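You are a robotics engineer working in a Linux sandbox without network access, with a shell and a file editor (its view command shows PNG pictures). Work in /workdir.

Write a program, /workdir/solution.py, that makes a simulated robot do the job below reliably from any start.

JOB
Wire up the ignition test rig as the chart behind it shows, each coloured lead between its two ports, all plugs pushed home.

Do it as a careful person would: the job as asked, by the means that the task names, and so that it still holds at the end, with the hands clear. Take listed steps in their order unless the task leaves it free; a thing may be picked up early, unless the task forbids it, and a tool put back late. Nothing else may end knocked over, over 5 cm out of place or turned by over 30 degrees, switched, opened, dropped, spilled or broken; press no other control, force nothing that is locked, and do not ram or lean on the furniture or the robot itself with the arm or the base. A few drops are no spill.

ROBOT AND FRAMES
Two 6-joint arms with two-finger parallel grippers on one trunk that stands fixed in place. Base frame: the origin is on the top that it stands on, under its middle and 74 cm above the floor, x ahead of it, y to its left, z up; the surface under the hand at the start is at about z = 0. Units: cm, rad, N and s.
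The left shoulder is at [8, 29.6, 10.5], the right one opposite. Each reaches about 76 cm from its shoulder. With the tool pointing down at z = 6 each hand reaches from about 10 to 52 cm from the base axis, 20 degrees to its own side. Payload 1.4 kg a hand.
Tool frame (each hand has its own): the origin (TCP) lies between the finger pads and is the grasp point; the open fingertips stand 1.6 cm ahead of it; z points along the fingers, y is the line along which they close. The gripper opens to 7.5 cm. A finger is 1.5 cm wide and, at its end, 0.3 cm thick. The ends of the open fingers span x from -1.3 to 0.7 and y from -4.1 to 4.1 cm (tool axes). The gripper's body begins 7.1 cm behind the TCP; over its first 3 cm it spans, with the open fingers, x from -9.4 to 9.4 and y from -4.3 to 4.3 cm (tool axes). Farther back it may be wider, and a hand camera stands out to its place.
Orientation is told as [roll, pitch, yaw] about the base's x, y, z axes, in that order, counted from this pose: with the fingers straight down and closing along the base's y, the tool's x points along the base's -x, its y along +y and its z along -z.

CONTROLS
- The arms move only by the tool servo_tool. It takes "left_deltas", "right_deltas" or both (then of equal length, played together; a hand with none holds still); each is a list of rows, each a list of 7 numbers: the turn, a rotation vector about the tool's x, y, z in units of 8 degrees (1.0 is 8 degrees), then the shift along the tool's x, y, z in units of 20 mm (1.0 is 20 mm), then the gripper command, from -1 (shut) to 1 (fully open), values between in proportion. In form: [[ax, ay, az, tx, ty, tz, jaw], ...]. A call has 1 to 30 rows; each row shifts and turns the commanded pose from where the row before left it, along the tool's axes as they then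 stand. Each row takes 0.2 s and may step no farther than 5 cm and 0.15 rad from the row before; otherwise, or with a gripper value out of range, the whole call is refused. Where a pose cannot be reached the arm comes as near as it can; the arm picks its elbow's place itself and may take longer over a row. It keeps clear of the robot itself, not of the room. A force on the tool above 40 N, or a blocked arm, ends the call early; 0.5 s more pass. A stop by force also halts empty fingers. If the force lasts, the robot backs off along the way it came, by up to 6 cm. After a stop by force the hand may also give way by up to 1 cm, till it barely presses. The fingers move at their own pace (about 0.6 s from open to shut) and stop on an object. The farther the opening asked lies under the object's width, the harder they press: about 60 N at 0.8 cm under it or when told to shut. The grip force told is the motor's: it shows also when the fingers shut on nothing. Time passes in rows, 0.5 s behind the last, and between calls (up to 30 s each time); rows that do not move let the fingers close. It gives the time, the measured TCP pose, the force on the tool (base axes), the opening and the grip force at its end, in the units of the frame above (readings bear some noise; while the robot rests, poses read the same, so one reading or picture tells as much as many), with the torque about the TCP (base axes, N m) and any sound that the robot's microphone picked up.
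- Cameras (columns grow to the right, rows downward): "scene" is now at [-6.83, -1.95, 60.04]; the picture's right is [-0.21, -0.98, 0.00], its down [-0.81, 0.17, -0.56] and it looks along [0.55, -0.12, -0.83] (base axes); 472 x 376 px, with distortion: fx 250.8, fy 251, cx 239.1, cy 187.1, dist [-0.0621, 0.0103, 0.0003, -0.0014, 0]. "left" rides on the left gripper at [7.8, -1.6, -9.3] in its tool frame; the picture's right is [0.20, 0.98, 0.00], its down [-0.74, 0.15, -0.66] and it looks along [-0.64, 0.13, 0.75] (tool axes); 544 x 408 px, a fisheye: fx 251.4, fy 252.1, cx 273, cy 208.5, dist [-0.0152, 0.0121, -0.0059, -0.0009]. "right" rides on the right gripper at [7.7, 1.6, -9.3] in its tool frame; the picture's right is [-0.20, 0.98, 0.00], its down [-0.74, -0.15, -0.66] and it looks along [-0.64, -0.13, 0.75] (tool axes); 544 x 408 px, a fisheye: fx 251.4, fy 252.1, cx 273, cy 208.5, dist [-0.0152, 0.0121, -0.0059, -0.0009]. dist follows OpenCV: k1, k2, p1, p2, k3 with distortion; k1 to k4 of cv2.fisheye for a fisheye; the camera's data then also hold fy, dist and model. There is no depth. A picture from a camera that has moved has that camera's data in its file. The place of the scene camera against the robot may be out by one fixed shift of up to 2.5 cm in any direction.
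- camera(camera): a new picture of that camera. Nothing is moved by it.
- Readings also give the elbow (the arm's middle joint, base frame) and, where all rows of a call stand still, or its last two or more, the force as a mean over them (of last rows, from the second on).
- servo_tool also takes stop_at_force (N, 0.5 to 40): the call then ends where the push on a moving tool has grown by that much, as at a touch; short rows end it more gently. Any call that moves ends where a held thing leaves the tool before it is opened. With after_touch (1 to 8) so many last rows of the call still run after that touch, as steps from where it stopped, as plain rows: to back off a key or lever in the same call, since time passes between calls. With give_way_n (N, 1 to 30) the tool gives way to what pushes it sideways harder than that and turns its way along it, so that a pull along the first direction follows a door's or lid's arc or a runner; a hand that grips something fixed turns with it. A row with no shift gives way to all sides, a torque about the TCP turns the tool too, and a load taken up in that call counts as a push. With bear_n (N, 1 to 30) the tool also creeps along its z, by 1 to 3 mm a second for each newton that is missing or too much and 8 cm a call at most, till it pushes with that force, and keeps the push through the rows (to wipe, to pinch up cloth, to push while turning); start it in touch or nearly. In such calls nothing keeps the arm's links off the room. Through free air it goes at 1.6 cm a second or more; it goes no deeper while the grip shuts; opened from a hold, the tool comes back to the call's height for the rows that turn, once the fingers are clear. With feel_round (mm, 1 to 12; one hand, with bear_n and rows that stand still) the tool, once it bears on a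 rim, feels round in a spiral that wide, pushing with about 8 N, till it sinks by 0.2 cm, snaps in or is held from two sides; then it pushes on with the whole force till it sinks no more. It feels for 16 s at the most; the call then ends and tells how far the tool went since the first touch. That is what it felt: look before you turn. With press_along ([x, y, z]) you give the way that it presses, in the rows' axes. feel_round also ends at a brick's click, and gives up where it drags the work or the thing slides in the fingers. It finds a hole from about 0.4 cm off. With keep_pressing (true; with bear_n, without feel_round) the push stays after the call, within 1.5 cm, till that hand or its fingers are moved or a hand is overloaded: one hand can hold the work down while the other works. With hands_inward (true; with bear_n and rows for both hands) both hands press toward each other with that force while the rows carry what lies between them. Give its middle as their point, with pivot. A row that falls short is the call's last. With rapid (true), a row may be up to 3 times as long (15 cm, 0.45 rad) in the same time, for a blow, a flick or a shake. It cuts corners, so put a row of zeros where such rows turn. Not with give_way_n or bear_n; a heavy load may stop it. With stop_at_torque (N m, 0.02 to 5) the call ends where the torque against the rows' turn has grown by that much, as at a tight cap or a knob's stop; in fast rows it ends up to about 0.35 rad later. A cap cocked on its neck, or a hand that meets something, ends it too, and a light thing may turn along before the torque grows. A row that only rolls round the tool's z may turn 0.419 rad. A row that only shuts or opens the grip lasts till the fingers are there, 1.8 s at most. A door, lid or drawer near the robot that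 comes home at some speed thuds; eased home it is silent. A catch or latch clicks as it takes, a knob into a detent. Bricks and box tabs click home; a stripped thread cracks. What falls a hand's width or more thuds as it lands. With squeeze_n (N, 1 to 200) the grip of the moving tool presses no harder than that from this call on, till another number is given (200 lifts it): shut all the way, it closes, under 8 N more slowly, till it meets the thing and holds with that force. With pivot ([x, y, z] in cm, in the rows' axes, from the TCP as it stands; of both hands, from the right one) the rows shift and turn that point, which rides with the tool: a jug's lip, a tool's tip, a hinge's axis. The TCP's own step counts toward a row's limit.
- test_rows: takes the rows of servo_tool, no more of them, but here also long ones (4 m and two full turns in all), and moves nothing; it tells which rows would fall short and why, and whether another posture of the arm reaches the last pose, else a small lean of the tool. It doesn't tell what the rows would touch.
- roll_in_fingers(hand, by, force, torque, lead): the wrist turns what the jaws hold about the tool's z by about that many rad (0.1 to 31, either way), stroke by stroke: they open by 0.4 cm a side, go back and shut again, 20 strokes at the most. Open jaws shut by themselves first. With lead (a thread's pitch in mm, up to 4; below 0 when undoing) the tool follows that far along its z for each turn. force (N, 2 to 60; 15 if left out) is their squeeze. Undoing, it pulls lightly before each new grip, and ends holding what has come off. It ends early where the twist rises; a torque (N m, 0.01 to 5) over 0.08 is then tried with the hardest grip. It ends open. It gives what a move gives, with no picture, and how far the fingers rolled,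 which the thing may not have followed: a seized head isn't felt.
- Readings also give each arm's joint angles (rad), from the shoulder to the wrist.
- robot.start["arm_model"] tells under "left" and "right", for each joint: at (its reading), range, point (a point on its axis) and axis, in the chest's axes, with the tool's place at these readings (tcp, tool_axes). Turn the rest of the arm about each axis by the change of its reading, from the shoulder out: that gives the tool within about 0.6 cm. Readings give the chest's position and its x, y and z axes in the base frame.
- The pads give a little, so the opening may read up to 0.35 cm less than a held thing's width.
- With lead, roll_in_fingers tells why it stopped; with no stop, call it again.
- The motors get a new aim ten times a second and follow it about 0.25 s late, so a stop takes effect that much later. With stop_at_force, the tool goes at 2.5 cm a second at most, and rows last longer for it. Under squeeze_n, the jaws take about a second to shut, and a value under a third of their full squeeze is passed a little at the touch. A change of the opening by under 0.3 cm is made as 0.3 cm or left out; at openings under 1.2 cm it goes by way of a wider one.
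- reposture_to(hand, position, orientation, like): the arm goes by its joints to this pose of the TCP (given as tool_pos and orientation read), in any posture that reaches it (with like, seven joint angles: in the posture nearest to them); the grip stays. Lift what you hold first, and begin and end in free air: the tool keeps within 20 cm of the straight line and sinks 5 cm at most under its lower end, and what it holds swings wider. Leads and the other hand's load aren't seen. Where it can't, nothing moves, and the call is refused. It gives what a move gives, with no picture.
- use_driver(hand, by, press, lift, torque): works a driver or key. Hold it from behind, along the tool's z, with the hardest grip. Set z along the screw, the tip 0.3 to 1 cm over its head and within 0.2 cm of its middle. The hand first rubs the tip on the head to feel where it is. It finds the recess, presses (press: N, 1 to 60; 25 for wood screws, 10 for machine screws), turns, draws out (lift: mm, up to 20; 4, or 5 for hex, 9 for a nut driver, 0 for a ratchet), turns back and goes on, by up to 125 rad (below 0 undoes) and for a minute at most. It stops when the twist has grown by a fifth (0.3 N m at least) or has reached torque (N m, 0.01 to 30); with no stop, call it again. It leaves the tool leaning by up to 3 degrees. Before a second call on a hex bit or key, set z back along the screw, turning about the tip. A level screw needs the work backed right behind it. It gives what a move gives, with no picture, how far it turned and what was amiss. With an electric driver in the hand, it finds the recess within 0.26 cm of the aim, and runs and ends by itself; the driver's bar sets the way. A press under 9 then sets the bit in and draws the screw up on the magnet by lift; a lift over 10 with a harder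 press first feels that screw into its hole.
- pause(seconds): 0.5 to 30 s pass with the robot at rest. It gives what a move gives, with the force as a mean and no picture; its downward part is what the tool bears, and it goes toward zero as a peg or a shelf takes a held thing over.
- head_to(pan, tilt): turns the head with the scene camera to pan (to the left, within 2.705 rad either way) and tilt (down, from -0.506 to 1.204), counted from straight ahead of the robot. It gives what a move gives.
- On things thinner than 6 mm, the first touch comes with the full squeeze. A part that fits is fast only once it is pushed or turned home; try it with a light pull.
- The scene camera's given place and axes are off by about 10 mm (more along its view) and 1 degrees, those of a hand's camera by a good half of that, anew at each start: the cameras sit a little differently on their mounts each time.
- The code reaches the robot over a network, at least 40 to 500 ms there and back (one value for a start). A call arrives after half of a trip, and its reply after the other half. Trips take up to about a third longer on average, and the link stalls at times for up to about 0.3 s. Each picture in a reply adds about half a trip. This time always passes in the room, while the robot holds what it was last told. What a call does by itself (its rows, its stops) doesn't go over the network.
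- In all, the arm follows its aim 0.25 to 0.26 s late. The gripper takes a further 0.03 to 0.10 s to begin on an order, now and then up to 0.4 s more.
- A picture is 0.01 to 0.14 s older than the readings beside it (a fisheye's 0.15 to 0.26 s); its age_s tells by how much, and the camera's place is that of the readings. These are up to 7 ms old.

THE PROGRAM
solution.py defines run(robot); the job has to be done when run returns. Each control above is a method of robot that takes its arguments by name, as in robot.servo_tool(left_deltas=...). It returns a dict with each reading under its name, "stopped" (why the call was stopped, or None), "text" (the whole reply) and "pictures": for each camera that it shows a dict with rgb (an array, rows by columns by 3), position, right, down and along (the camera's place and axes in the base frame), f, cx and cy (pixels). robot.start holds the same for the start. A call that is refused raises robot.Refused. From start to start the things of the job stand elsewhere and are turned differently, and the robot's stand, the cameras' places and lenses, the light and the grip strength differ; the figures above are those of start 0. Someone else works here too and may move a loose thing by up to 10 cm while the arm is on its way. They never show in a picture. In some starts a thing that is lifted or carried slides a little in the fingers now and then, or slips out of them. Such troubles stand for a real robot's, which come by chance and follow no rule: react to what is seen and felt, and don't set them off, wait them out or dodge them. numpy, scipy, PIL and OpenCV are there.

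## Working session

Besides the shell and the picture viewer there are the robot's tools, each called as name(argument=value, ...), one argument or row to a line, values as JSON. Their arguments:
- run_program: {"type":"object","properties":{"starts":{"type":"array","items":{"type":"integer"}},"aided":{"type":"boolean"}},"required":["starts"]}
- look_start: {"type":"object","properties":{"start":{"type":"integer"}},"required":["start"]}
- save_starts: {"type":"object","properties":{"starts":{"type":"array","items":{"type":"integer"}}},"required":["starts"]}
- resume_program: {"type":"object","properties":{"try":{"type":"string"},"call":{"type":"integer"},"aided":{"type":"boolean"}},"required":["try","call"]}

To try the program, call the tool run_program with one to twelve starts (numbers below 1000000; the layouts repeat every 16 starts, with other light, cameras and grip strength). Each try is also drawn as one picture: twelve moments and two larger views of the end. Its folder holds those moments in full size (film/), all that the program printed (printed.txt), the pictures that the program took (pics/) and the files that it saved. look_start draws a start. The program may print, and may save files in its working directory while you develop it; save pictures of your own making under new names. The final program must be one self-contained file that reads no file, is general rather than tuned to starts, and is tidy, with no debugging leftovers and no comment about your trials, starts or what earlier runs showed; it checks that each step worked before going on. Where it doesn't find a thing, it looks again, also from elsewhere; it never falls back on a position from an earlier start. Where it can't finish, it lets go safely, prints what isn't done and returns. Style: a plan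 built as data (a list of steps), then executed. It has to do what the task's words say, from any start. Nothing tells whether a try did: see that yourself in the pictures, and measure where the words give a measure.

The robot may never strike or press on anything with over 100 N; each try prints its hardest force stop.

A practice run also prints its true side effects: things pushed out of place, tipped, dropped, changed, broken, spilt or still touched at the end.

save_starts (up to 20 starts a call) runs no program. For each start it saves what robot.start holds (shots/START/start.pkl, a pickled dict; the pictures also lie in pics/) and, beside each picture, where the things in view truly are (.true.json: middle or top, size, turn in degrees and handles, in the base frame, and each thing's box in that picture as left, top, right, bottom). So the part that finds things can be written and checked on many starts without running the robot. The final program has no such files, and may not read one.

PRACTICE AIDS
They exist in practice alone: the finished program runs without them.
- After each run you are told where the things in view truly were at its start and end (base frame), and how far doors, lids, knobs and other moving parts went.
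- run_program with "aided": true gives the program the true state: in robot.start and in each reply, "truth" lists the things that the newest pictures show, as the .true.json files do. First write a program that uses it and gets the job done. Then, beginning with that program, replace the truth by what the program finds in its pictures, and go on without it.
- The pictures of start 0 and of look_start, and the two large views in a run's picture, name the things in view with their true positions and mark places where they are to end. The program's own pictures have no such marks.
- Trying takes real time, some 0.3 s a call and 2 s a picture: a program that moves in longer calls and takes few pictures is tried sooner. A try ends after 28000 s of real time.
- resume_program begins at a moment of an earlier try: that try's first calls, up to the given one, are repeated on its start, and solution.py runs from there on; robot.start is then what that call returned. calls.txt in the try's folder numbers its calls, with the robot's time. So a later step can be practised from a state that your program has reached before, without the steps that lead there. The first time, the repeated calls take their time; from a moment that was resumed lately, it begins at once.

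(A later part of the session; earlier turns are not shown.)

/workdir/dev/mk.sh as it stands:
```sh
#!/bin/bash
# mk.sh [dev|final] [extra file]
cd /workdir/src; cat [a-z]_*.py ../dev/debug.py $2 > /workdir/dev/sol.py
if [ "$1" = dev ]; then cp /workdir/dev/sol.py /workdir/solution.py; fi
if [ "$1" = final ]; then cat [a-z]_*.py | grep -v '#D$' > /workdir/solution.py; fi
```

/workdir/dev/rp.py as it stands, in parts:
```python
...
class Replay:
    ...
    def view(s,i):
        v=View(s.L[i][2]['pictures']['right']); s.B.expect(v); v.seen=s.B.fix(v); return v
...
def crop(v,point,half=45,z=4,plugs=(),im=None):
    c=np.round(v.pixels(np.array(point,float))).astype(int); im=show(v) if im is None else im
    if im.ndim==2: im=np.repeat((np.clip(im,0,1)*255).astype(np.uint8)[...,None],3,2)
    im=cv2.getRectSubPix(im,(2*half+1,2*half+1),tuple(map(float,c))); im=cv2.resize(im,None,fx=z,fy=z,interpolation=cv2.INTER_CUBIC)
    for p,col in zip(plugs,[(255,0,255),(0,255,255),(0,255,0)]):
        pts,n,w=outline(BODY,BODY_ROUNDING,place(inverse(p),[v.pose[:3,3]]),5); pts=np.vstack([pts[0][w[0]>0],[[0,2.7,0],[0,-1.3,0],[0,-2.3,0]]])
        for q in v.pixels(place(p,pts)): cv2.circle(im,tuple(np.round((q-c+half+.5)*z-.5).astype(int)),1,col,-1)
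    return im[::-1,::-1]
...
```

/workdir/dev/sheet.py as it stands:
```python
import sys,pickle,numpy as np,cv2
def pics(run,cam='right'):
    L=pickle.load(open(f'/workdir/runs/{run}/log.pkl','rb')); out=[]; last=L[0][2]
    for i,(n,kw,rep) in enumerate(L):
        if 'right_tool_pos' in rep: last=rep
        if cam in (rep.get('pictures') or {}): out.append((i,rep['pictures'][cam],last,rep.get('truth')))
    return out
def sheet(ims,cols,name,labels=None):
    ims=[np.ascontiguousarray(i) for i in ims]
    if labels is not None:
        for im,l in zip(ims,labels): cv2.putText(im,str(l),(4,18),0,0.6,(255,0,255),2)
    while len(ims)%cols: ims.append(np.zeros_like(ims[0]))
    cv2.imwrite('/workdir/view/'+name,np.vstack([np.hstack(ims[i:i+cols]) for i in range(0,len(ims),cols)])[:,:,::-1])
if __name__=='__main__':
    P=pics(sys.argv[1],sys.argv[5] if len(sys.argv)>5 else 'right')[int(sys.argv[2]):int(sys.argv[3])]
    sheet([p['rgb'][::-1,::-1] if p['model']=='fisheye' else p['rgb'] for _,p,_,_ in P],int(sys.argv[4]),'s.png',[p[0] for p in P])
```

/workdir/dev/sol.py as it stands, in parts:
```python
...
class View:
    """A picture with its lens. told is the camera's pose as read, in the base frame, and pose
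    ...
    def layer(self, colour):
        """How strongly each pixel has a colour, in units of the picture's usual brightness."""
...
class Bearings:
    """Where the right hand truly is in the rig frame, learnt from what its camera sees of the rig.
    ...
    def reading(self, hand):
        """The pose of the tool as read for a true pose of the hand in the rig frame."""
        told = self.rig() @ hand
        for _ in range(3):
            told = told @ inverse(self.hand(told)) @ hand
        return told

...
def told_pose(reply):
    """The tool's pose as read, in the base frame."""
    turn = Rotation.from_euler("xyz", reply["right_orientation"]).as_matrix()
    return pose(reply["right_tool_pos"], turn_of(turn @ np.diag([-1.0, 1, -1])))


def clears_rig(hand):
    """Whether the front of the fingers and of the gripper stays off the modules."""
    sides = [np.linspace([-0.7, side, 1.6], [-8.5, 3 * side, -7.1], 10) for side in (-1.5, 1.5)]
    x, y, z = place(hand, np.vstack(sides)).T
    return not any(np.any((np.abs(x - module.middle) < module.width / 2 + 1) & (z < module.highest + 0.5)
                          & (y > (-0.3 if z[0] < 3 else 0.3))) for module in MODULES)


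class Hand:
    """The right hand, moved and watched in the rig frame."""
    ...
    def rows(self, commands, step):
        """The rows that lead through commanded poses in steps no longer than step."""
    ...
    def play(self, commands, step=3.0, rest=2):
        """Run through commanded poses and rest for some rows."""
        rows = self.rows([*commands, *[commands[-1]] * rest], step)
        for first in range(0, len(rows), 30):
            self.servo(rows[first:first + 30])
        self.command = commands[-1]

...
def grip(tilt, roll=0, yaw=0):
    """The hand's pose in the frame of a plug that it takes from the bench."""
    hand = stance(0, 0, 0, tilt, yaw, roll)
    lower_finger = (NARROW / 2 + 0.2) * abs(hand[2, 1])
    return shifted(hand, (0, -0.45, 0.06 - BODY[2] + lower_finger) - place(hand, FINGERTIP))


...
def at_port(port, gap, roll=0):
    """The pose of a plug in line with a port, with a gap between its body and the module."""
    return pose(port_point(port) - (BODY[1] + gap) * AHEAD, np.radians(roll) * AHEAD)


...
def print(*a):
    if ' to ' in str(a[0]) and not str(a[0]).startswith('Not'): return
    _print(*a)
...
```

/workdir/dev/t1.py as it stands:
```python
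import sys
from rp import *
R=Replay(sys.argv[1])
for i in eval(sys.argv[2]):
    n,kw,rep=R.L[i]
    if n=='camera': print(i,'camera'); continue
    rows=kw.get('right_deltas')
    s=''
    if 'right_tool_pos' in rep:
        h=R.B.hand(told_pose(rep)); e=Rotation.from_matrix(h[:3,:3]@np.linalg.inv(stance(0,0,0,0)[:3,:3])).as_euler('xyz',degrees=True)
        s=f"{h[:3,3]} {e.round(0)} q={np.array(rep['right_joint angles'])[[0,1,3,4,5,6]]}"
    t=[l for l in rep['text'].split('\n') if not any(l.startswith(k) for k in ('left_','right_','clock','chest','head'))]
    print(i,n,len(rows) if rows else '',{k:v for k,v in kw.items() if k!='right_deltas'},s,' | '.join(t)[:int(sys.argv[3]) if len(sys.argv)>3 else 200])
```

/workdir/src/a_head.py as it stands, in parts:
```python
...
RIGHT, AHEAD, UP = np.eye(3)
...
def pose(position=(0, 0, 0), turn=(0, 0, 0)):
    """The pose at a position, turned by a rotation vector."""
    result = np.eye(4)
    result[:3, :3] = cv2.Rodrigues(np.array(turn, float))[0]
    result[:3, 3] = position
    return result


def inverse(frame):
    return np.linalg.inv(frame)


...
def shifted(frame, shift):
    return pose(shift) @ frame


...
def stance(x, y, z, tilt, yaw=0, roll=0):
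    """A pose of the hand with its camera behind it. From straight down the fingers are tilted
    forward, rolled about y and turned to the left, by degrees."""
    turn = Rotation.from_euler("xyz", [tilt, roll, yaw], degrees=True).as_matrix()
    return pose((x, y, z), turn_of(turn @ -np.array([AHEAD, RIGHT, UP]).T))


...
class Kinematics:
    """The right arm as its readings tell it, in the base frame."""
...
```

```bash
cd /workdir/dev; python3 t1.py 015_start5 'list(range(312,325))+list(range(411,416))' 400; grep -E "^ (31[5-9]|32[0-3]) " ../runs/015_start5/notes.txt | cut -c1-150; cat ../runs/014_start0/out.txt | head -60
```

```text
312 test_rows 6 {}  right hand would fall short: row 6 (row 6: the arm would meet the robot's body; short by 0.8 cm and 0.0 rad; no clear posture reaches the last pose from here; it does with the tool turned by [-0.227, 0.087, -0.087] rad about the base axes)
313 test_rows 5 {}  every row is in reach
314 servo_tool 7 {} [-11.24 -13.44   8.97] [25. -0. -9.] q=[ 0.87 -0.41  2.31  0.83  1.68  0.2 ] right joints allow a turn about the tool's z of: [1.92, -2.443]
315 camera
316 servo_tool 5 {} [-11.54 -13.77   5.1 ] [ 25.  -0. -10.] q=[ 0.89 -0.39  2.46  0.67  1.7   0.24] right joints allow a turn about the tool's z of: [1.92, -2.443]
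317 servo_tool 3 {} [-11.44 -13.59   4.99] [ 25.   0. -10.] q=[ 0.88 -0.39  2.46  0.65  1.7   0.24] right joints allow a turn about the tool's z of: [1.92, -2.443]
318 servo_tool 3 {} [-11.57 -13.54   4.94] [ 25.   0. -10.] q=[ 0.89 -0.37  2.45  0.66  1.69  0.24] right joints allow a turn about the tool's z of: [1.92, -2.443]
319 servo_tool 3 {} [-11.61 -13.61   4.99] [ 25.  -0. -10.] q=[ 0.89 -0.38  2.46  0.66  1.7   0.24] right joints allow a turn about the tool's z of: [1.92, -2.443]
320 servo_tool 3 {} [-11.49 -13.64   4.97] [ 25.  -0. -10.] q=[ 0.89 -0.38  2.46  0.66  1.7   0.23] right joints allow a turn about the tool's z of: [1.92, -2.443]
321 servo_tool 3 {} [-11.45 -13.72   5.02] [ 25.   0. -10.] q=[ 0.88 -0.39  2.46  0.66  1.69  0.23] right joints allow a turn about the tool's z of: [1.92, -2.443]
322 servo_tool 20 {'stop_at_force': 4} [-11.38 -13.68   1.96] [ 25.   0. -10.] q=[ 0.88 -0.34  2.56  0.51  1.69  0.23] right joints allow a turn about the tool's z of: [1.92, -2.443] | stopped in row 18 (right hand): the force on the tool changed by as much as was asked; the commanded pose now lies on the row's line, as far along as the tool got
323 servo_tool 3 {} [-11.37 -13.7    1.92] [ 25.   0. -10.] q=[ 0.88 -0.34  2.56  0.51  1.69  0.23] right hand out of reach, approached as far as the arm can: row 1 (row 1: the arm would meet the robot's body; short by 1.5 cm and 0.0 rad) | right joints allow a turn about the tool's z of: [1.92, -2.443] | stops so far: 1, the hardest at 47 N | stopped in row 2 (right hand): the force on the tool passed its limit at 47 N (the readings are from after the stop); the commanded pose is now the measur
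324 servo_tool 4 {} [-11.38 -13.84   3.88] [ 25.   0. -10.] q=[ 0.88 -0.38  2.5   0.61  1.69  0.23] right joints allow a turn about the tool's z of: [1.92, -2.443] | stops so far: 1, the hardest at 47 N
411 servo_tool 5 {} [-19.42  -6.04   2.01] [ 40.  -0. -44.] q=[1.32 0.1  2.23 0.59 2.27 1.19] right joints allow a turn about the tool's z of: [0.698, -3.491] | stops so far: 1, the hardest at 47 N
412 test_rows 6 {}  right hand would fall short: row 3, 4, 5, 6 (row 3: the arm would meet the robot's body; short by 2.7 cm and 0.175 rad; no clear posture reaches the last pose from here; it does with the tool turned by [-0.192, 0.175, 0.0] rad about the base axes)
413 test_rows 6 {}  right hand would fall short: row 5, 6 (row 5: the arm would meet the robot's body; short by 2.0 cm and 0.0 rad; no clear posture reaches the last pose from here; it does with the tool turned by [-0.244, 0.035, -0.087] rad about the base axes)
414 test_rows 6 {}  right hand would fall short: row 3, 4, 5, 6 (row 3: the arm would meet the robot's body; short by 3.2 cm and 0.209 rad; no clear posture reaches the last pose from here; it does with the tool turned by [-0.192, 0.175, -0.052] rad about the base axes)
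415 test_rows 6 {}  right hand would fall short: row 5, 6 (row 5: the arm would meet the robot's body; short by 1.3 cm and 0.0 rad; no clear posture reaches the last pose from here; it does with the tool turned by [-0.244, 0.052, -0.052] rad about the base axes)
 315    look 12 [-0.07 0.11 0.07] [0.18 -0.07 0.17]
 315    cand red [-26.78 -7.62] -8.85 0.96 [0.25 1.55]
 315    cand red [-11.48 -12.85] -9.92 0.97 [-0.19 1.51]
 315    plug [-11.48 -12.85 0.60] [-0.00 -0.00 -9.92] truth [-11.70 -13.34 0.60] -54.00 90
 316       settle [-0.02 -0.15 1.85] [0.01 -0.13 0.09] trim [-0.17 0.19 -2.75]
 317       settle [0.08 0.03 1.74] [0.38 0.02 -0.33] trim [-0.25 0.23 -2.63]
 318       settle [-0.05 0.09 1.69] [-0.23 0.23 -0.28] trim [-0.27 0.13 -2.59]
 319       settle [-0.09 0.01 1.74] [-0.10 -0.11 0.20] trim [-0.22 0.06 -2.64]
 320       settle [0.03 -0.02 1.72] [0.01 -0.18 0.12] trim [-0.23 0.09 -2.62]
 321       settle [0.07 -0.10 1.77] [0.19 0.21 -0.08] trim [-0.21 0.21 -2.66]
 322       touch 4 0.31 stopped in row 18 (right hand): the force on the tool changed by as much as was asked; the commanded pose now lies on the row'
 323 STOP ["right hand out of reach, approached as far as the arm can: row 1 (row 1: the arm would meet the robot's body; short by 1.5 cm and 0.0 rad)
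 323 TROUBLE the arm was stopped
(-36, -6, 19)
  40 bbbbbbb bbbOOOO bbbOOcc
  25 bbbbbOO bbOOccc bbOOccc
  10 bbccccc bbOcccc bOOOOOc
  -5 klccccc blOOccc bOOOOOh
 -20 kcccccc kkkklcc kkkkkkk
(-36, -5, 0)
  40 bbbbbbb bbbbbbb bbOOOOO
  25 bbbbbbb bbbbbOO bOOcccc
  10 kcccbOc bbccccc bbOOccc
  -5 ccccccc klccccc klhOccc
 -20 ccccccc kcccccc kkkkkkc
(-33, -13, 7)
  40 bbbbbbb bbbbbbb bbbbbbO
  25 bbbbbbO bbbbbbO bbbbbbO
  10 bbbbOOO bbbbbOO bbbbbbO
  -5 bbbOOOO bbbbbOO bbbbbbO
 -20 klhOOOO kbllOOO kbbbbhc
(-36, -10, 30)
  40 bbbbbbO bbbbbbO bbbbbOO
  25 bbbbbOO bbbbbbO bbbbbOc
  10 bbbOOOO bbbbbcc bbbbbOO
  -5 bbbcccc bbbbOOc bbbbbOh
 -20 kklcccc kklllll bbbblkk
(-38, -4, -20)
  40 kbbbbbb bbbbbbb bbbbbbb
  25 kbbbbbb kbbbbbb bbbbccc
  10 kchOOOc klccccO bbbcccc
  -5 ccccOcc kcccccc kklcccc
 -20 ccccccc ccccccc kkkcccc
(-31, -3, 0)
  40 bbbbbbb bbOOOOO OOOOccc
  25 ccccccO ccccccc Occcccc
  10 ccccccc ccccccc ccccccc
  -5 ccccccc ccccccc ccccccc
 -20 ccccccc ccccccc ccccccc
(-15, -21, 24)
  40 bbbbbbb
  25 bbbbbbO
  10 bbbbbOO
  -5 bbbbOOO
 -20 OOOOOOh
(-10, -27, 0)
  40 kkbbbbb
  25 bbbbbbb
  10 bbbbbbb
  -5 bbbbbbO
 -20 bbbbbOO
(37, -8, -3)
  40 OOOkkkk
  25 OOlkkkk
  10 Olkkkkk
  -5 ccckkkk
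 -20 ccckkkk
(37, -7, 10)
  40 OOlkkkk
  25 OOkkkkk
  10 Olkkkkk
  -5 ccccckk
 -20 ccccckk
```

```bash
cd /workdir/runs; grep -v -E "settle|match|survey| push" 015_start9/notes.txt | awk '($1>=160 && $1<180) || ($1>=410 && $1<540)' | grep -v -E "look " | cut -c1-130 | head -90; cd ../dev; python3 rp.py 015_start9 169,172,174
```

```text
 163    plug [3.79 -1.23 4.19] [-0.38 -2.26 -0.47] truth [4.28 -0.57 4.20] -46.00 89
 163 INSPECT green UNIT COIL -0.07
 166 INSPECT green COIL UNIT None
 169    cand green [22.38 -4.97] 38.42 0.97 [1.01 -0.20]
 171 PICK green [22.38 -4.97] 38.42 grip [ 40 -10   0]
 172    cand green [21.54 -4.15] -137.64 0.48 [-0.02 0.07]
 174    cand green [22.34 -4.95] 37.10 0.97 [0.50 -0.50]
 174    cand green [-4.16 -6.44] -145.10 0.77 [0.22 1.07]
 174 TROUBLE the plug is gone
 177 INSPECT green COIL UNIT None
 414 PICK yellow [-32.96 -13.11] 4.31 grip [-5 10  0]
 415    cand yellow [-32.64 -13.10] 6.84 0.95 [1.40 0.05]
 415    cand yellow [-3.30 -9.56] 16.57 0.81 [0.12 -0.26]
 415    plug [-32.64 -13.10 0.60] [-0.00 -0.00 6.84] truth [-32.26 -12.29 0.60] -38.00 90
 417       touch 4 0.70 stopped in row 7 (right hand): the force on the tool changed by as much as was asked; the commanded pose n
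 419       touch 8 0.65 stopped in row 4 (right hand): the force on the tool changed by as much as was asked; the commanded pose n
 421 closed 1.12
 421    held -5.00 -0.46 0.47
 421 TROUBLE the plug has to be taken anew
 430 LAY -23.50 -10.00 -5.00
 433       touch 4 -0.04 stopped in row 9 (right hand): the force on the tool changed by as much as was asked; the commanded pose 
 440 INSPECT yellow KEY OUT None
 443    cand yellow [-3.41 -9.72] 29.59 0.94 [1.44 -0.24]
 443    cand yellow [-24.06 -10.12] -9.39 0.91 [-0.15 1.45]
 445 PICK yellow [-24.06 -10.12] -9.39 grip [40  0  0]
 446    cand yellow [-23.41 -9.12] -8.69 0.93 [1.42 -0.39]
 446    cand yellow [-3.46 -9.18] 128.13 0.72 [0.50 0.17]
 446    plug [-23.41 -9.12 0.60] [0.00 -0.00 -8.69] truth [-23.27 -9.43 1.00] -55.00 94
 450       touch 4 0.72 stopped in row 7 (right hand): the force on the tool changed by as much as was asked; the commanded pose n
 452       touch 8 0.52 stopped in row 6 (right hand): the force on the tool changed by as much as was asked; the commanded pose n
 454 closed 1.12
 454    held 40.28 -0.59 0.12
 454 TROUBLE the plug has to be taken anew
 458 LAY -31.00 -10.00 40.00
 461       touch 4 -0.23 stopped in row 9 (right hand): the force on the tool changed by as much as was asked; the commanded pose 
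 468 INSPECT yellow KEY OUT None
 471    cand yellow [-31.11 -10.40] -4.58 0.95 [0.16 1.40]
 471    cand yellow [-3.59 -9.66] 12.83 0.95 [1.42 0.05]
 475 PICK yellow [-31.11 -10.40] -4.58 grip [40 10  0]
 476    cand yellow [-30.85 -10.07] -3.24 0.90 [1.51 -0.50]
 476    plug [-30.85 -10.07 0.60] [-0.00 -0.00 -3.24] truth [-30.48 -9.54 0.60] -48.00 90
 480       touch 4 0.44 stopped in row 8 (right hand): the force on the tool changed by as much as was asked; the commanded pose n
 482       touch 8 0.44 stopped in row 2 (right hand): the force on the tool changed by as much as was asked; the commanded pose n
 484 closed 1.15
 484    held 40.37 -0.36 0.11
 484 TROUBLE the plug has to be taken anew
 488 LAY -31.00 -10.00 40.00
 491       touch 4 -0.14 stopped in row 9 (right hand): the force on the tool changed by as much as was asked; the commanded pose 
 498 INSPECT yellow KEY OUT None
 501    cand yellow [-30.99 -9.42] -4.08 0.94 [1.45 0.05]
 501    cand yellow [-3.64 -9.66] 8.69 0.95 [1.42 -0.06]
 505 PICK yellow [-30.99 -9.42] -4.08 grip [40 10  0]
 506    cand yellow [-30.74 -9.15] -3.10 0.89 [1.51 -0.50]
 506    plug [-30.74 -9.15 0.60] [-0.00 -0.00 -3.10] truth [-30.34 -8.55 0.60] -48.00 90
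 509       touch 4 0.38 stopped in row 7 (right hand): the force on the tool changed by as much as was asked; the commanded pose n
 511       touch 8 0.41 stopped in row 3 (right hand): the force on the tool changed by as much as was asked; the commanded pose n
 513 closed 1.12
 513    held 39.73 -0.49 0.15
 513 TROUBLE the plug has to be taken anew
 517 LAY -31.00 -10.00 39.73
 520       touch 4 -0.06 stopped in row 8 (right hand): the force on the tool changed by as much as was asked; the commanded pose 
 527 INSPECT yellow KEY OUT None
 530 INSPECT yellow UNIT FEED None
 533    cand yellow [-31.08 -9.08] -3.38 0.96 [1.45 0.09]
 533    cand yellow [-3.65 -9.66] 8.86 0.95 [1.42 -0.01]
 535 PICK yellow [-3.65 -9.66] 8.86 grip [40  0  0]
 536    cand yellow [-3.81 -9.58] 6.99 0.88 [1.52 -0.50]
 536    plug [-3.81 -9.58 0.60] [-0.00 -0.00 6.99] truth [-3.33 -8.95 0.60] -37.00 90
```

View /workdir/view/s.png

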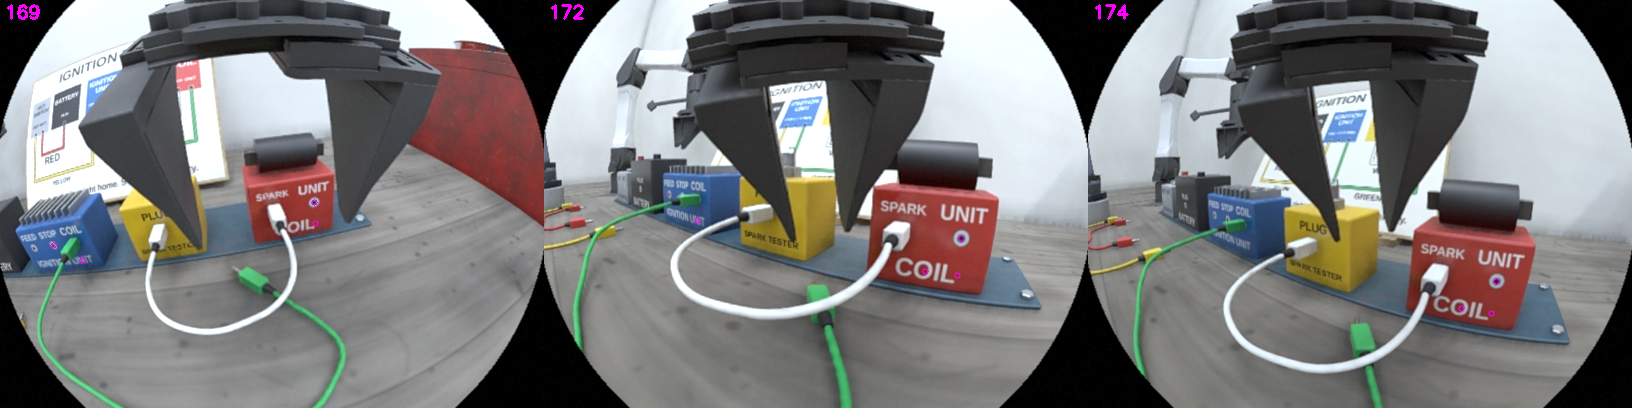

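```bash
cd /workdir/dev; cat x2.py; python3 - <<'E'
from rp import *
R=Replay('015_start5')
for i in (504,):pass
print(R.L[0][2]['arm_model']['right']['range'])
R=Replay('015_start8'); print(R.L[504][2]['text'][-700:]); print(R.L[504][2].keys())
print(R.L[479][2].keys())
E
```

```text
def run(robot):
    rig=pose((41.3,-15.3,0),(0,0,-np.pi/4)); st=robot.start
    B=Bearings(Kinematics(st),rig,inverse(told_pose(st))@View(st['pictures']['right']).told); H=Hand(robot,B)
    H.play([B.reading(stance(-10,-9,11,25))])
    out=[]
    def test(*goals):
        for g in goals:
            if not clears_rig(g): return 'c'
            if B.arm.solve(B.reading(g))[1]<=0.02: return 'k'
        t=robot.test_rows(right_deltas=H.rows([B.reading(g) for g in goals],400))['text']
        return 'O' if 'every row is in reach' in t else 'b' if 'body' in t else 'r'
    P=[(-36,-6,19),(-36,-5,0),(-33,-13,7),(-36,-10,30),(-38,-4,-20),(-31,-3,0),(-15,-21,24),(-10,-27,0),(37,-8,-3),(37,-7,10),(41,-5,0),(34,-20,10)]
    for x,y,a in P:
        plug=pose((x,y,0.6),(0,0,np.radians(a))); out.append(str((x,y,a)))
        for tilt in (40,25,10,-5,-20):
            row=[]
            for mis in ((-20,0,20) if x<-30 else (0,)):
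                s=''
                for roll in (-30,-20,-10,0,10,20,30):
                    g=plug@pose(turn=(0,0,np.radians(mis)))@grip(tilt,roll); c=test(g)
                    if c=='O' and test(shifted(g,4.5*UP))!='O': c='l'
                    elif c=='O' and test(shifted(g,(8.5-g[2,3])*UP))!='O': c='h'
                    s+=c
                row.append(s)
            out.append('%4d '%tilt+' '.join(row))
    for y in (-6,-10,-15,-19,-24):
      for z,tilt in ((12,5),(10,-10),(11,20),(9,35)):
        out.append('look y%d z%d t%d '%(y,z,tilt)+' '.join(''.join(test(stance(x,y,z,tilt,yaw)) for yaw in (-30,0,30)) for x in (-30,-22,-15,0,15,22,26,30)))
    open('out.txt','w').write('\n'.join(out))
[[-2.58309, 3.01942], [-1.53589, 2.05949], [0.0, 0.0], [0.03491, 3.05433], [-1.53589, 1.53589], [0.03491, 3.10669], [-2.05949, 2.05949]]
-0.002]
left_wrist_force: [0.1, 0.1, -0.1]
left_torque: [0.02, 0.03, 0.02]
left_opening: 7.5
left_grip_force: 0.0
left_joint angles: [0.199, 0.066, 0.0, 1.728, 1.347, 1.567, 0.197]
left_elbow: [9.69, 29.29, 36.8]
right_tool_pos: [11.57, 1.25, 3.74]
right_orientation: [0.028, -0.775, 0.742]
right_wrist_force: [0.2, -1.1, 2.2]
right_torque: [-0.04, -0.02, -0.01]
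right_opening: 2.54
right_grip_force: 0.1
right_joint angles: [1.587, -0.122, 0.0, 2.423, 0.244, 2.1, 0.667]
right_elbow: [5.99, -31.19, 36.71]
right joints allow a turn about the tool's z of: [0.0, -0.873]
chest position: [0.0, 0.03, 10.49]
chest axes: [[1.0, 0.0, 0.0], [0.0, 1.0, 0.0], [0.0, 0.0, 1.0]]
head pan, tilt: [-0.473, 0.951]
dict_keys(['stopped', 'text', 'clock', 'left_tool_pos', 'left_orientation', 'left_wrist_force', 'left_torque', 'left_opening', 'left_grip_force', 'left_joint angles', 'left_elbow', 'right_tool_pos', 'right_orientation', 'right_wrist_force', 'right_torque', 'right_opening', 'right_grip_force', 'right_joint angles', 'right_elbow', "right joints allow a turn about the tool's z of", 'chest position', 'chest axes', 'head pan, tilt', 'truth', 'pictures'])
dict_keys(['stopped', 'text', 'right hand would fall short', 'truth', 'pictures'])
```

```bash
cd /workdir/dev; cat > x3.py <<'E'
import re
def run(robot):
    rig=pose((37.75,-11.75,0),(0,0,-np.pi/4)); st=robot.start
    B=Bearings(Kinematics(st),rig,inverse(told_pose(st))@View(st['pictures']['right']).told); H=Hand(robot,B)
    H.play([B.reading(stance(-10,-7,11,20))])
    out=[]; data=[]
    def test(g):
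        t=robot.test_rows(right_deltas=H.rows([B.reading(g)],400))['text']
        data.append((B.reading(g),t))
        c='c' if not clears_rig(g) else ' '
        if 'every row is in reach' in t: return '  O '+c
        m=re.search(r'short by ([\d.]+) cm and ([\d.]+)',t)
        return ('b' if 'body' in t else 'r')+'%3.1f'%min(float(m[1]),9.9)+c
    for port in ('KEY OUT','KEY BATT'):
      for gap,dz in ((0,0),(2.6,0),(4,1),(2.6,-1.3)):
        out.append(f'{port} gap {gap} dz {dz}  rolls 0 10 20 30 40 50 60')
        for tilt in (28,34,40,46,52):
            out.append('%4d '%tilt+' '.join(test(shifted(at_port(port,gap,roll)@grip(tilt),dz*UP)) for roll in (0,10,20,30,40,50,60)))
    for tilt,roll,yaw in ((40,0,0),(40,0,20),(40,15,0),(34,0,0)):
        out.append(f'stage tilt {tilt} roll {roll} heading {yaw}; x=-34..2 step 3')
        for y in (-4,-6,-8,-10,-12):
            out.append('%4d '%y+' '.join(test(shifted(pose((x,y,0.6),(0,0,np.radians(yaw)))@grip(tilt,roll),-1.3*UP)) for x in range(-34,3,3)))
    open('out.txt','w').write('\n'.join(out)); _pk.dump(data,open('data.pkl','wb'))
E
./mk.sh dev /workdir/dev/x3.py
```

```text
(no output)
```

run_program(
  starts=[5],
  aided=true,
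)

```text
start 5: the program ran to its end; ended at 185 s after 541 calls; force stops 0; side effects: none; picture: runs/016_start5/film.png
truly, at the start (base frame, cm): red lead middle [10.3, -9.5, 0.3]; red plug middle [10.2, 0.2, 0.6], turned -55.0 degrees; red plug middle [20.1, -12.1, 0.6], turned -53.0 degrees; yellow lead middle [14.9, -17.7, 0.3]; yellow plug middle [21.2, -2.1, 0.6], turned -79.0 degrees; yellow plug middle [27.3, -30.2, 0.6], turned -84.0 degrees; green lead middle [40.4, -39.1, 0.2]; green plug middle [32.4, -23.3, 0.6], turned -33.0 degrees; green plug middle [56.8, -39.0, 0.6], turned -33.0 degrees; white lead middle [40.1, -33.0, 0.3]; white plug middle [40.4, -23.0, 0.6], turned -55.0 degrees; white plug middle [49.5, -36.2, 0.6], turned -55.0 degrees
truly, at the end (base frame, cm): red lead middle [10.3, -9.5, 0.3]; red plug middle [10.2, 0.2, 0.6], turned -55.0 degrees; red plug middle [20.1, -12.1, 0.6], turned -53.0 degrees; yellow lead middle [14.9, -17.7, 0.3]; yellow plug middle [21.2, -2.1, 0.6], turned -79.0 degrees; yellow plug middle [27.3, -30.2, 0.6], turned -84.0 degrees; green lead middle [40.4, -39.1, 0.2]; green plug middle [32.4, -23.3, 0.6], turned -33.0 degrees; green plug middle [56.8, -39.0, 0.6], turned -33.0 degrees; white lead middle [40.1, -33.0, 0.3]; white plug middle [40.4, -23.0, 0.6], turned -55.0 degrees; white plug middle [49.5, -36.2, 0.6], turned -55.0 degrees
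```

```bash
cd /workdir/runs; cat 016_start5/out.txt
```

```text
KEY OUT gap 0 dz 0  rolls 0 10 20 30 40 50 60
  28   O c   O c   O c   O c   O c   O c   O c
  34 b1.1    O c   O c   O c   O c   O c   O c
  40 b2.6  b1.9  b1.1    O     O     O     O  
  46 b2.6  b2.2  b1.8  b1.2  b0.5    O     O  
  52 b2.8  b2.6  b2.3  b2.0  b1.7  b1.2  b0.7 
KEY OUT gap 2.6 dz 0  rolls 0 10 20 30 40 50 60
  28 b1.0    O     O     O     O     O     O  
  34 b2.3  b1.4  b0.4    O     O     O     O  
  40 b2.6  b1.9  b1.2  b0.4    O     O     O  
  46 b2.5  b2.0  b1.6  b1.1  b0.6    O     O  
  52 b2.5  b2.3  b2.0  b1.8  b1.5  b1.0  b0.6 
KEY OUT gap 4 dz 1  rolls 0 10 20 30 40 50 60
  28 b0.7    O     O     O     O     O     O  
  34 b1.9  b0.8    O     O     O     O     O  
  40 b2.3  b1.5  b0.8    O     O     O     O  
  46 b2.3  b1.9  b1.5  b0.9  b0.3    O     O  
  52 b2.2  b2.0  b1.9  b1.5  b1.2  b0.9  b0.4 
KEY OUT gap 2.6 dz -1.3  rolls 0 10 20 30 40 50 60
  28 b2.4  b1.2    O     O     O     O     O  
  34 b2.6  b1.8  b0.7    O     O     O     O  
  40 b2.6  b1.9  b1.2  b0.4    O     O     O  
  46 b2.5  b2.1  b1.7  b1.2  b1.2  b1.2  b0.9 
  52 b3.4  b3.1  b2.8  b2.6  b2.4  b2.3  b2.1 
KEY BATT gap 0 dz 0  rolls 0 10 20 30 40 50 60
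  28   O c   O c   O c   O c   O c   O c   O c
  34   O     O     O c   O c   O c   O c   O c
  40   O     O     O     O     O     O     O  
  46   O     O     O     O     O     O     O  
  52 b0.6    O     O     O     O     O     O  
KEY BATT gap 2.6 dz 0  rolls 0 10 20 30 40 50 60
  28   O     O     O     O     O     O     O  
  34   O     O     O     O     O     O     O  
  40   O     O     O     O     O     O     O  
  46   O     O     O     O     O     O     O  
  52 b0.4    O     O     O     O     O     O  
KEY BATT gap 4 dz 1  rolls 0 10 20 30 40 50 60
  28   O     O     O     O     O     O     O  
  34   O     O     O     O     O     O     O  
  40   O     O     O     O     O     O     O  
  46   O     O     O     O     O     O     O  
  52   O     O     O     O     O     O     O  
KEY BATT gap 2.6 dz -1.3  rolls 0 10 20 30 40 50 60
  28   O     O     O     O     O     O     O  
  34   O     O     O     O     O     O     O  
  40   O     O     O     O     O     O     O  
  46   O     O     O     O     O     O     O  
  52 b0.6  b0.4    O     O     O     O     O  
stage tilt 40 roll 0 heading 0; x=-34..2 step 3
  -4 b5.9  b4.2  b1.7    O     O     O     O     O     O     O     O     O     O  
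  -6 b5.6  b4.2  b1.5    O     O     O     O     O     O     O     O     O     O  
  -8 b5.4  b3.9  b1.1    O     O     O     O     O     O     O     O     O     O  
 -10 b5.4  b4.1  b2.6  b0.7    O     O     O     O     O     O     O     O     O  
 -12 b7.8  b5.3  b3.6  b1.5    O     O   b3.3  b3.1  b2.5    O     O     O     O  
stage tilt 40 roll 0 heading 20; x=-34..2 step 3
  -4 b3.4    O     O     O     O     O     O     O     O     O     O     O     O  
  -6 b3.1  b1.2    O     O     O     O     O     O     O     O     O     O     O  
  -8 b4.6  b3.1  b1.4    O     O     O     O     O     O     O     O     O     O  
 -10 b6.3  b4.3  b2.3    O     O     O     O     O     O     O     O     O     O  
 -12 b7.5  b5.2  b3.0    O   b2.9  b3.5  b2.8    O     O     O     O     O     O  
stage tilt 40 roll 15 heading 0; x=-34..2 step 3
  -4 b4.8  b3.1  b0.4    O     O     O     O     O     O     O     O     O     O  
  -6 b4.7  b2.9    O     O     O     O     O     O     O     O     O     O     O  
  -8 b4.3  b2.5    O     O     O     O     O     O     O     O     O     O     O  
 -10 b3.5  b2.2  b0.7    O     O     O     O     O     O     O     O     O     O  
 -12 b6.7  b4.0  b1.9    O     O     O   b2.8  b2.6  b1.6    O     O     O     O  
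stage tilt 34 roll 0 heading 0; x=-34..2 step 3
  -4 b6.0  b3.0  b1.6    O     O     O     O     O     O     O     O     O     O  
  -6 b5.8  b3.0  b1.5    O     O     O     O     O     O     O     O     O     O  
  -8 b4.6  b2.7  b0.7    O     O     O     O     O     O     O     O     O     O  
 -10 b4.3  b3.3  b1.9    O     O     O     O     O     O     O     O     O     O  
 -12 b7.1  b5.0  b3.2  b1.1    O     O   b2.0  b2.0  b1.4    O     O     O     O  
```

```bash
cd /workdir/dev; python3 t1.py 015_start5 'list(range(579,592))+list(range(608,620))' 260 | cut -c1-380; grep -E "^ (58[3-9]|61[4-9]|6[2-9][0-9]) " ../runs/015_start5/notes.txt | grep -v -E "look|cand" | cut -c1-150 | head -30
```

```text
579 test_rows 7 {}  right hand would fall short: row 4, 5, 6, 7 (row 4: the arm would meet the robot's body; short by 4.9 cm and 0.209 rad; another posture of the arm reaches the last pose)
580 test_rows 9 {}  right hand would fall short: row 9 (row 9: the arm would meet the robot's body; short by 4.1 cm and 0.0 rad; another posture of the arm reaches the last pose)
581 test_rows 7 {}  right hand would fall short: row 4, 5, 6, 7 (row 4: the arm would meet the robot's body; short by 3.7 cm and 0.157 rad; another posture of the arm reaches the last pose)
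582 test_rows 9 {}  right hand would fall short: row 9 (row 9: the arm would meet the robot's body; short by 3.9 cm and 0.0 rad; another posture of the arm reaches the last pose)
583 test_rows 7 {}  right hand would fall short: row 3, 4, 5, 6, 7 (row 3: the arm would meet the robot's body; short by 0.6 cm and 0.035 rad; another posture of the arm reaches the last pose)
584 test_rows 9 {}  every row is in reach
585 servo_tool 15 {} [  6.06 -22.5    6.56] [ 25.  10. -45.] q=[-0.25 -0.43  2.43  0.77  1.33 -0.17] right joints allow a turn about the tool's z of: [2.443, -2.094] | stops so far: 1, the hardest at 47 N
586 camera
587 servo_tool 5 {} [  5.82 -22.37   5.11] [ 25.  10. -45.] q=[-0.24 -0.41  2.48  0.71  1.32 -0.18] right hand out of reach, approached as far as the arm can: row 2 (row 2: the arm would meet the robot's body; short by 0.7 cm and 0.0 rad) | right joints allow a turn about the tool's z of: [2.443, -2.094] | stops so far: 1, the hardest at 47 N
588 servo_tool 4 {} [  5.77 -22.41   7.01] [ 25.  10. -45.] q=[-0.24 -0.44  2.42  0.8   1.32 -0.18] right joints allow a turn about the tool's z of: [2.443, -2.094] | stops so far: 1, the hardest at 47 N
589 servo_tool 3 {} [  5.84 -22.38   8.31] [ 25.  10. -45.] q=[-0.24 -0.44  2.37  0.85  1.32 -0.18] right joints allow a turn about the tool's z of: [2.443, -2.094] | stops so far: 1, the hardest at 47 N
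590 test_rows 6 {}  every row is in reach
591 servo_tool 11 {} [-3.98 -6.17 10.99] [10.  0.  0.] q=[ 0.6   0.13  1.75  1.11  1.55 -0.21] right joints allow a turn about the tool's z of: [2.443, -1.92] | stops so far: 1, the hardest at 47 N
608 test_rows 7 {}  right hand would fall short: row 4, 5, 6, 7 (row 4: the arm would meet the robot's body; short by 5.2 cm and 0.209 rad; another posture of the arm reaches the last pose)
609 test_rows 9 {}  right hand would fall short: row 9 (row 9: the arm would meet the robot's body; short by 4.5 cm and 0.0 rad; another posture of the arm reaches the last pose)
610 test_rows 6 {}  right hand would fall short: row 3, 4, 5, 6 (row 3: the arm would meet the robot's body; short by 2.0 cm and 0.087 rad; another posture of the arm reaches the last pose)
611 test_rows 9 {}  right hand would fall short: row 9 (row 9: the arm would meet the robot's body; short by 4.2 cm and 0.0 rad; another posture of the arm reaches the last pose)
612 test_rows 7 {}  right hand would fall short: row 3, 4, 5, 6, 7 (row 3: the arm would meet the robot's body; short by 1.1 cm and 0.052 rad; another posture of the arm reaches the last pose)
613 test_rows 9 {}  every row is in reach
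614 servo_tool 15 {} [  5.83 -22.42   6.38] [ 25.  10. -45.] q=[-0.24 -0.44  2.44  0.76  1.32 -0.17] right joints allow a turn about the tool's z of: [2.443, -2.094] | stops so far: 1, the hardest at 47 N
615 camera
616 servo_tool 5 {} [  5.75 -22.3    5.09] [ 25.  10. -44.] q=[-0.24 -0.42  2.48  0.7   1.32 -0.18] right hand out of reach, approached as far as the arm can: row 2 (row 2: the arm would meet the robot's body; short by 0.6 cm and 0.0 rad) | right joints allow a turn about the tool's z of: [2.443, -2.094] | stops so far: 1, the hardest at 47 N
617 servo_tool 4 {} [  5.69 -22.28   6.91] [ 25.  10. -44.] q=[-0.24 -0.44  2.42  0.79  1.32 -0.18] right joints allow a turn about the tool's z of: [2.443, -2.094] | stops so far: 1, the hardest at 47 N
618 servo_tool 3 {} [  5.81 -22.25   8.45] [ 25.  10. -44.] q=[-0.24 -0.44  2.36  0.85  1.32 -0.18] right joints allow a turn about the tool's z of: [2.443, -2.094] | stops so far: 1, the hardest at 47 N
619 test_rows 6 {}  every row is in reach
 585 PICK yellow [6.18 -21.56] -45.31 grip [25 10  0]
 586    plug [5.85 -21.57 0.60] [-0.00 0.00 -43.59] truth [5.58 -22.33 0.60] -89.00 90
 587 STOP ["right hand out of reach, approached as far as the arm can: row 2 (row 2: the arm would meet the robot's body; short by 0.7 cm and 0.0 rad)
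 587 TROUBLE the arm was stopped
 614 PICK yellow [6.22 -21.56] -45.02 grip [25 10  0]
 615    plug [5.85 -21.54 0.60] [0.00 0.00 -43.65] truth [5.58 -22.33 0.60] -89.00 90
 616 STOP ["right hand out of reach, approached as far as the arm can: row 2 (row 2: the arm would meet the robot's body; short by 0.6 cm and 0.0 rad)
 616 TROUBLE the arm was stopped
 621 INSPECT yellow UNIT FEED None
 639 PICK yellow [6.34 -21.47] -44.99 grip [25  0  0]
 640    plug [5.89 -21.59 0.60] [-0.00 -0.00 -44.77] truth [5.58 -22.33 0.60] -89.00 90
 641 STOP ["right hand out of reach, approached as far as the arm can: row 2 (row 2: the arm would meet the robot's body; short by 1.2 cm and 0.0 rad)
 641 TROUBLE the arm was stopped
 646 INSPECT yellow UNIT FEED None
 664 PICK yellow [6.34 -21.49] -43.57 grip [25  0  0]
 665    plug [5.90 -21.54 0.60] [-0.00 -0.00 -44.58] truth [5.58 -22.33 0.60] -89.00 90
 666 STOP ["right hand out of reach, approached as far as the arm can: row 2 (row 2: the arm would meet the robot's body; short by 1.0 cm and 0.0 rad)
 666 TROUBLE the arm was stopped
 671 INSPECT yellow UNIT FEED None
```

```bash
cd /workdir/runs; awk '$1>=82 && $1<=156' 015_start0/notes.txt | grep -v -E "cand|match|look" | cut -c1-135 | head -75
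```

```text
  82 PICK white [29.35 -5.00] 0.79 grip [40  0  0]
  83    plug [29.31 -4.97 0.60] [0.01 0.00 0.12] truth [29.66 -4.71 0.60] -44.00 90
  84       settle [0.01 0.02 -0.13] [-0.08 -0.14 0.08] trim [0.14 -0.00 -0.03]
  85       touch 4 1.39 stopped in row 2 (right hand): the force on the tool changed by as much as was asked; the commanded pose now li
  87       touch 8 0.29 stopped in row 10 (right hand): the force on the tool changed by as much as was asked; the commanded pose now l
  89 closed 1.10
  89    held 40.45 -0.31 -0.27
  92    plug [25.61 -5.47 5.36] [-0.07 -0.37 0.40] truth [25.98 -5.12 5.30] -45.00 90
  92 probe 0.00 0.00
  93    held 40.50 -0.27 -0.34
  94       settle [-0.01 0.08 0.06] [0.02 -0.04 -0.13] trim [0.11 -0.00 0.02]
  95    plug [25.50 -3.37 4.30] [0.14 0.01 0.07] truth [25.85 -3.00 4.30] -45.00 91
  95    held 40.38 -0.25 -0.34
  96       settle [-0.01 0.00 -0.05] [0.08 0.03 0.05] trim [0.14 0.00 0.02]
  97       settle [-0.00 0.01 -0.05] [0.08 0.03 0.05] trim [0.13 -0.00 0.07]
  98       settle [0.03 0.02 0.01] [0.09 -0.06 0.09] trim [0.09 -0.00 0.06]
  99    plug [25.52 -3.12 4.03] [-10.84 -0.02 0.08] truth [25.85 -2.72 4.30] -45.00 91
 100       settle [0.06 -0.05 -0.33] [-0.73 -0.10 -0.35] trim [0.10 0.09 0.36]
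 101       settle [0.09 0.01 0.26] [0.18 0.15 0.03] trim [0.04 0.15 0.10]
 102       settle [-0.11 0.02 -0.15] [0.06 0.21 0.18] trim [0.10 0.05 0.26]
 103       settle [0.01 0.07 0.02] [0.06 0.10 -0.30] trim [0.04 0.01 0.23]
 104       in 0.20 [-0.03 -0.14 0.04] [0.01 -0.05 -0.25]
 105       in 0.60 [0.02 -0.44 -0.17] [-1.17 0.34 -0.28]
 106    push 4 False [-0.05 -1.22 -0.08] [-1.12 -0.50 -0.32] 1.10 [-6.40 -0.80 -1.30]
 107    push 8 False [-0.17 -1.10 -0.01] [-1.35 -1.18 -0.08] 1.10 [-10.20 -3.50 -1.90]
 108    plug [25.53 -2.52 4.08] [-3.52 -0.98 -0.14] truth [25.85 -2.30 4.40] -46.00 100
 109    push 0 False [0.03 -1.43 -0.25] [-1.39 -0.41 -0.62] 1.10 [1.50 -1.10 -0.20]
 109 probe 0.00 0.00
 110    held 53.46 -0.27 -0.10
 111       settle [0.10 -0.00 0.15] [0.35 -0.04 0.24] trim [0.03 0.10 0.11]
 112       settle [-0.07 0.09 0.02] [-0.17 -0.02 0.34] trim [0.02 -0.02 0.09]
 113    plug [25.24 -3.17 4.39] [-0.38 -0.16 0.37] truth [25.56 -2.86 4.70] -45.00 103
 113    held 53.83 -0.30 -0.09
 114       settle [-0.01 -0.04 -0.07] [-0.12 -0.14 -0.11] trim [0.11 0.03 0.11]
 115       settle [-0.03 0.05 -0.06] [-0.13 -0.14 -0.11] trim [0.10 -0.03 0.16]
 116       settle [0.07 -0.01 0.03] [-0.04 0.20 -0.17] trim [0.06 0.03 0.14]
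 117       settle [-0.02 -0.01 -0.03] [-0.10 0.26 -0.08] trim [0.07 0.02 0.17]
 118    plug [25.36 -2.98 4.19] [-0.12 0.33 0.27] truth [25.70 -2.72 4.50] -45.00 104
 119       settle [-0.05 0.00 -0.06] [0.01 0.01 0.20] trim [0.14 -0.00 0.22]
 120       settle [-0.05 0.00 -0.06] [0.01 0.01 0.20] trim [0.17 -0.04 0.28]
 121       settle [0.05 -0.01 0.03] [-0.11 -0.00 -0.08] trim [0.14 0.01 0.25]
 122       settle [0.05 -0.01 0.03] [-0.11 -0.00 -0.08] trim [0.11 0.05 0.22]
 123       settle [0.03 0.04 0.05] [0.12 0.09 0.00] trim [0.06 0.04 0.17]
 124       settle [-0.08 0.03 -0.09] [0.12 0.09 0.00] trim [0.10 -0.04 0.26]
 125       in 0.20 [0.09 -0.08 0.16] [0.20 -0.28 0.01]
 126       in 0.60 [0.03 -0.18 -0.13] [-0.35 -0.03 -0.36]
 127    push 4 False [-0.00 -0.92 0.01] [-0.48 -0.55 -0.08] 1.10 [-6.20 -1.70 -1.20]
 128    push 8 False [-0.06 -0.78 0.06] [-0.96 -0.91 0.04] 1.10 [-9.70 -4.50 0.70]
 129    plug [25.71 -2.45 4.26] [-0.51 -0.80 -0.28] truth [25.99 -2.30 4.60] -46.00 103
 130    push 0 False [0.10 -1.43 -0.12] [-0.65 -0.23 -0.54] 1.10 [-1.60 0.30 -0.10]
 130 probe 0.00 0.20
 131    held 53.40 -0.33 -0.10
 132       settle [0.04 -0.07 0.14] [0.23 0.03 0.18] trim [0.11 0.09 0.16]
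 133       settle [-0.06 0.06 -0.03] [0.03 0.31 0.31] trim [0.11 0.01 0.19]
 134    plug [25.20 -3.20 4.48] [-0.30 0.22 0.54] truth [25.49 -2.93 4.80] -45.00 103
 134    held 53.82 -0.32 -0.09
 135       settle [-0.05 -0.01 -0.10] [-0.13 -0.23 -0.18] trim [0.20 -0.02 0.24]
 136       settle [0.11 0.06 0.13] [-0.04 0.08 -0.17] trim [0.08 0.01 0.11]
 137       settle [-0.08 -0.07 -0.20] [-0.17 0.24 -0.16] trim [0.19 0.01 0.31]
 138       settle [0.16 0.03 0.11] [0.12 -0.38 0.16] trim [0.05 0.09 0.20]
 139       settle [0.03 0.02 0.03] [0.09 -0.04 0.27] trim [0.02 0.10 0.17]
 140    plug [25.45 -3.00 4.50] [0.53 -0.03 0.50] truth [25.78 -2.79 4.80] -45.00 104
 141       settle [-0.06 -0.00 -0.00] [0.20 0.16 -0.02] trim [0.10 0.07 0.15]
 142       settle [-0.11 -0.04 -0.12] [-0.31 -0.05 -0.24] trim [0.20 0.03 0.27]
 143       settle [0.13 0.04 0.08] [0.11 -0.19 -0.25] trim [0.08 0.09 0.20]
 144       settle [-0.03 -0.01 0.04] [-0.19 0.10 0.23] trim [0.11 0.07 0.16]
 145       settle [-0.02 0.02 -0.04] [0.04 0.05 0.25] trim [0.12 0.05 0.20]
 146       in 0.20 [-0.08 -0.04 -0.07] [-0.03 -0.03 -0.13]
 147       in 0.60 [-0.00 -0.23 0.03] [-0.35 0.32 -0.42]
 148    push 4 False [-0.03 -0.94 0.02] [-0.47 -0.34 0.03] 1.10 [-6.00 -3.80 -0.80]
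 149    push 8 False [-0.09 -0.80 -0.02] [-1.19 -0.69 -0.03] 1.10 [-11.10 -5.20 1.80]
 150    plug [25.67 -2.45 4.34] [-1.11 -0.60 -0.39] truth [25.99 -2.30 4.70] -46.00 102
 151    push 0 False [0.18 -1.38 -0.21] [-1.19 -0.33 -0.60] 1.10 [5.40 -1.70 1.10]
 151 probe 0.00 -0.20
 152    held 53.32 -0.32 -0.10
```

```bash
cd /workdir/runs; awk '($1>=78 && $1<=100) || ($1>=187 && $1<=212)' 015_start8/notes.txt | grep -v -E "cand|match|look| push" | cut -c1-112 | head -50; cd ../dev; python3 rp.py 015_start8 79,188,205
```

```text
  78 PICK white [29.26 -3.41] 5.19 grip [40  0  0]
  79    plug [29.22 -3.38 0.60] [0.01 0.00 4.13] truth [30.58 -2.71 0.60] -41.00 90
  80       settle [-0.10 -0.04 -0.13] [0.19 -0.04 0.34] trim [0.20 0.09 0.01]
  81       settle [0.04 -0.02 -0.06] [0.45 -0.30 0.03] trim [0.19 0.13 0.05]
  82       touch 4 1.52 stopped in row 2 (right hand): the force on the tool changed by as much as was asked; th
  84       touch 8 0.98 stopped in row 6 (right hand): the force on the tool changed by as much as was asked; th
  85 TROUBLE something is under the fingers
  90 INSPECT white COIL SPARK None
  95 PICK white [29.25 -3.41] 4.17 grip [40  0  0]
  98    plug [29.21 -3.41 0.60] [0.01 -0.00 3.03] truth [30.58 -2.71 0.60] -41.00 90
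  99       settle [-0.29 -0.04 -0.18] [0.08 0.37 0.42] trim [0.17 -0.01 0.13]
 100       settle [0.07 0.06 0.11] [-0.34 0.04 -0.27] trim [0.08 -0.01 0.02]
 187 PICK green [32.42 -6.57] -0.78 grip [40  0  0]
 188    plug [32.41 -6.47 0.60] [-0.00 -0.00 -0.20] truth [33.73 -6.07 0.60] -44.00 90
 189       settle [-0.06 -0.16 0.03] [0.13 0.04 0.01] trim [0.18 0.10 0.25]
 190       settle [-0.04 0.00 0.01] [0.27 -0.17 0.17] trim [0.21 0.07 0.23]
 191       touch 4 1.54 stopped in row 2 (right hand): the force on the tool changed by as much as was asked; th
 193       touch 8 1.23 stopped in row 6 (right hand): the force on the tool changed by as much as was asked; th
 194 TROUBLE something is under the fingers
 199 INSPECT green COIL UNIT None
 204 PICK green [32.44 -6.58] -0.35 grip [40  0  0]
 205    plug [32.41 -6.52 0.60] [-0.00 -0.00 0.10] truth [33.73 -6.07 0.60] -44.00 90
 206       settle [-0.03 0.13 0.08] [0.18 -0.19 0.17] trim [0.18 -0.07 -0.06]
 207       settle [-0.00 -0.02 -0.00] [0.06 -0.07 0.05] trim [0.19 -0.06 -0.06]
 208       touch 4 1.39 stopped in row 2 (right hand): the force on the tool changed by as much as was asked; th
 210       touch 8 0.64 stopped in row 6 (right hand): the force on the tool changed by as much as was asked; th
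 212 closed 1.08
 212    held 40.06 -0.40 0.24
 212 TROUBLE the plug has to be taken anew
```

```bash
cd /workdir/dev; cat > t2.py <<'E'
import sys
from rp import *
R=Replay(sys.argv[1]); ids=[int(x) for x in sys.argv[2].split(',')]
ims=[]
for i in ids:
    v=R.view(i); x=[e for e in R.X if e[0]==i][0]
    ims.append(crop(v,x[2][:3,3],40,5,[x[2]])); 
    ims.append(crop(v,x[2][:3,3],40,5,[],v.layer(x[1])/2.2))
sheet(ims,4,'s.png',[i for i in ids for _ in 'ab'])
E
python3 t2.py 015_start0 92,95,99,113; grep -E "^ +(92|95|99|108|113) +match" ../runs/015_start0/notes.txt; cat h4.py
```

```text
  92    match white level 0.92 coarse [0.01 0.06] -3.83 like 0.97
  95    match white level 0.89 coarse [-0.00 -0.11] -0.37 like 1.03
  99    match white level 0.84 coarse [0.00 -0.19] -3.39 like 0.95
 108    match white level 0.78 coarse [-0.00 -0.18] -3.71 like 1.10
 113    match white level 0.67 coarse [-0.00 -0.10] -1.95 like 1.05
from rp import *
S=pickle.load(open('/tmp/held.pkl','rb')); E=[]
for run,pick,i,col,v,g,c,tilt in S:
    p=match_plug(v,col,g,[0.4,0.2,0.08]); like=float(sol.NOTES[-1].split()[-1]); a0=(inverse(g)@p)[1,3]
    q=p; points,normals,weights=plug_outline(v,q); top=normals[...,2]>.3
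    q=refine_plug(v,q,[0.03,0.5,0.2,0.05,0.005,0.002],(v.rgb,points,normals,weights*top),(v.layer(col),points,normals,weights*~top*(normals[...,0]>-.5)),(-v.layer('bright'),*sleeve_outline()))
    off=0.2 if run.endswith('t0') else 0.35
    E.append([pick,list(CHART).index(col),like,a0,(inverse(g)@q)[1,3],c[1]-off-place(g,0.2*AHEAD)[1]])
E=np.array(E); K=list(dict.fromkeys(E[:,0]))
print(np.array([np.r_[E[E[:,0]==k].mean(0),E[E[:,0]==k].std(0)[3:5]] for k in K]))
```

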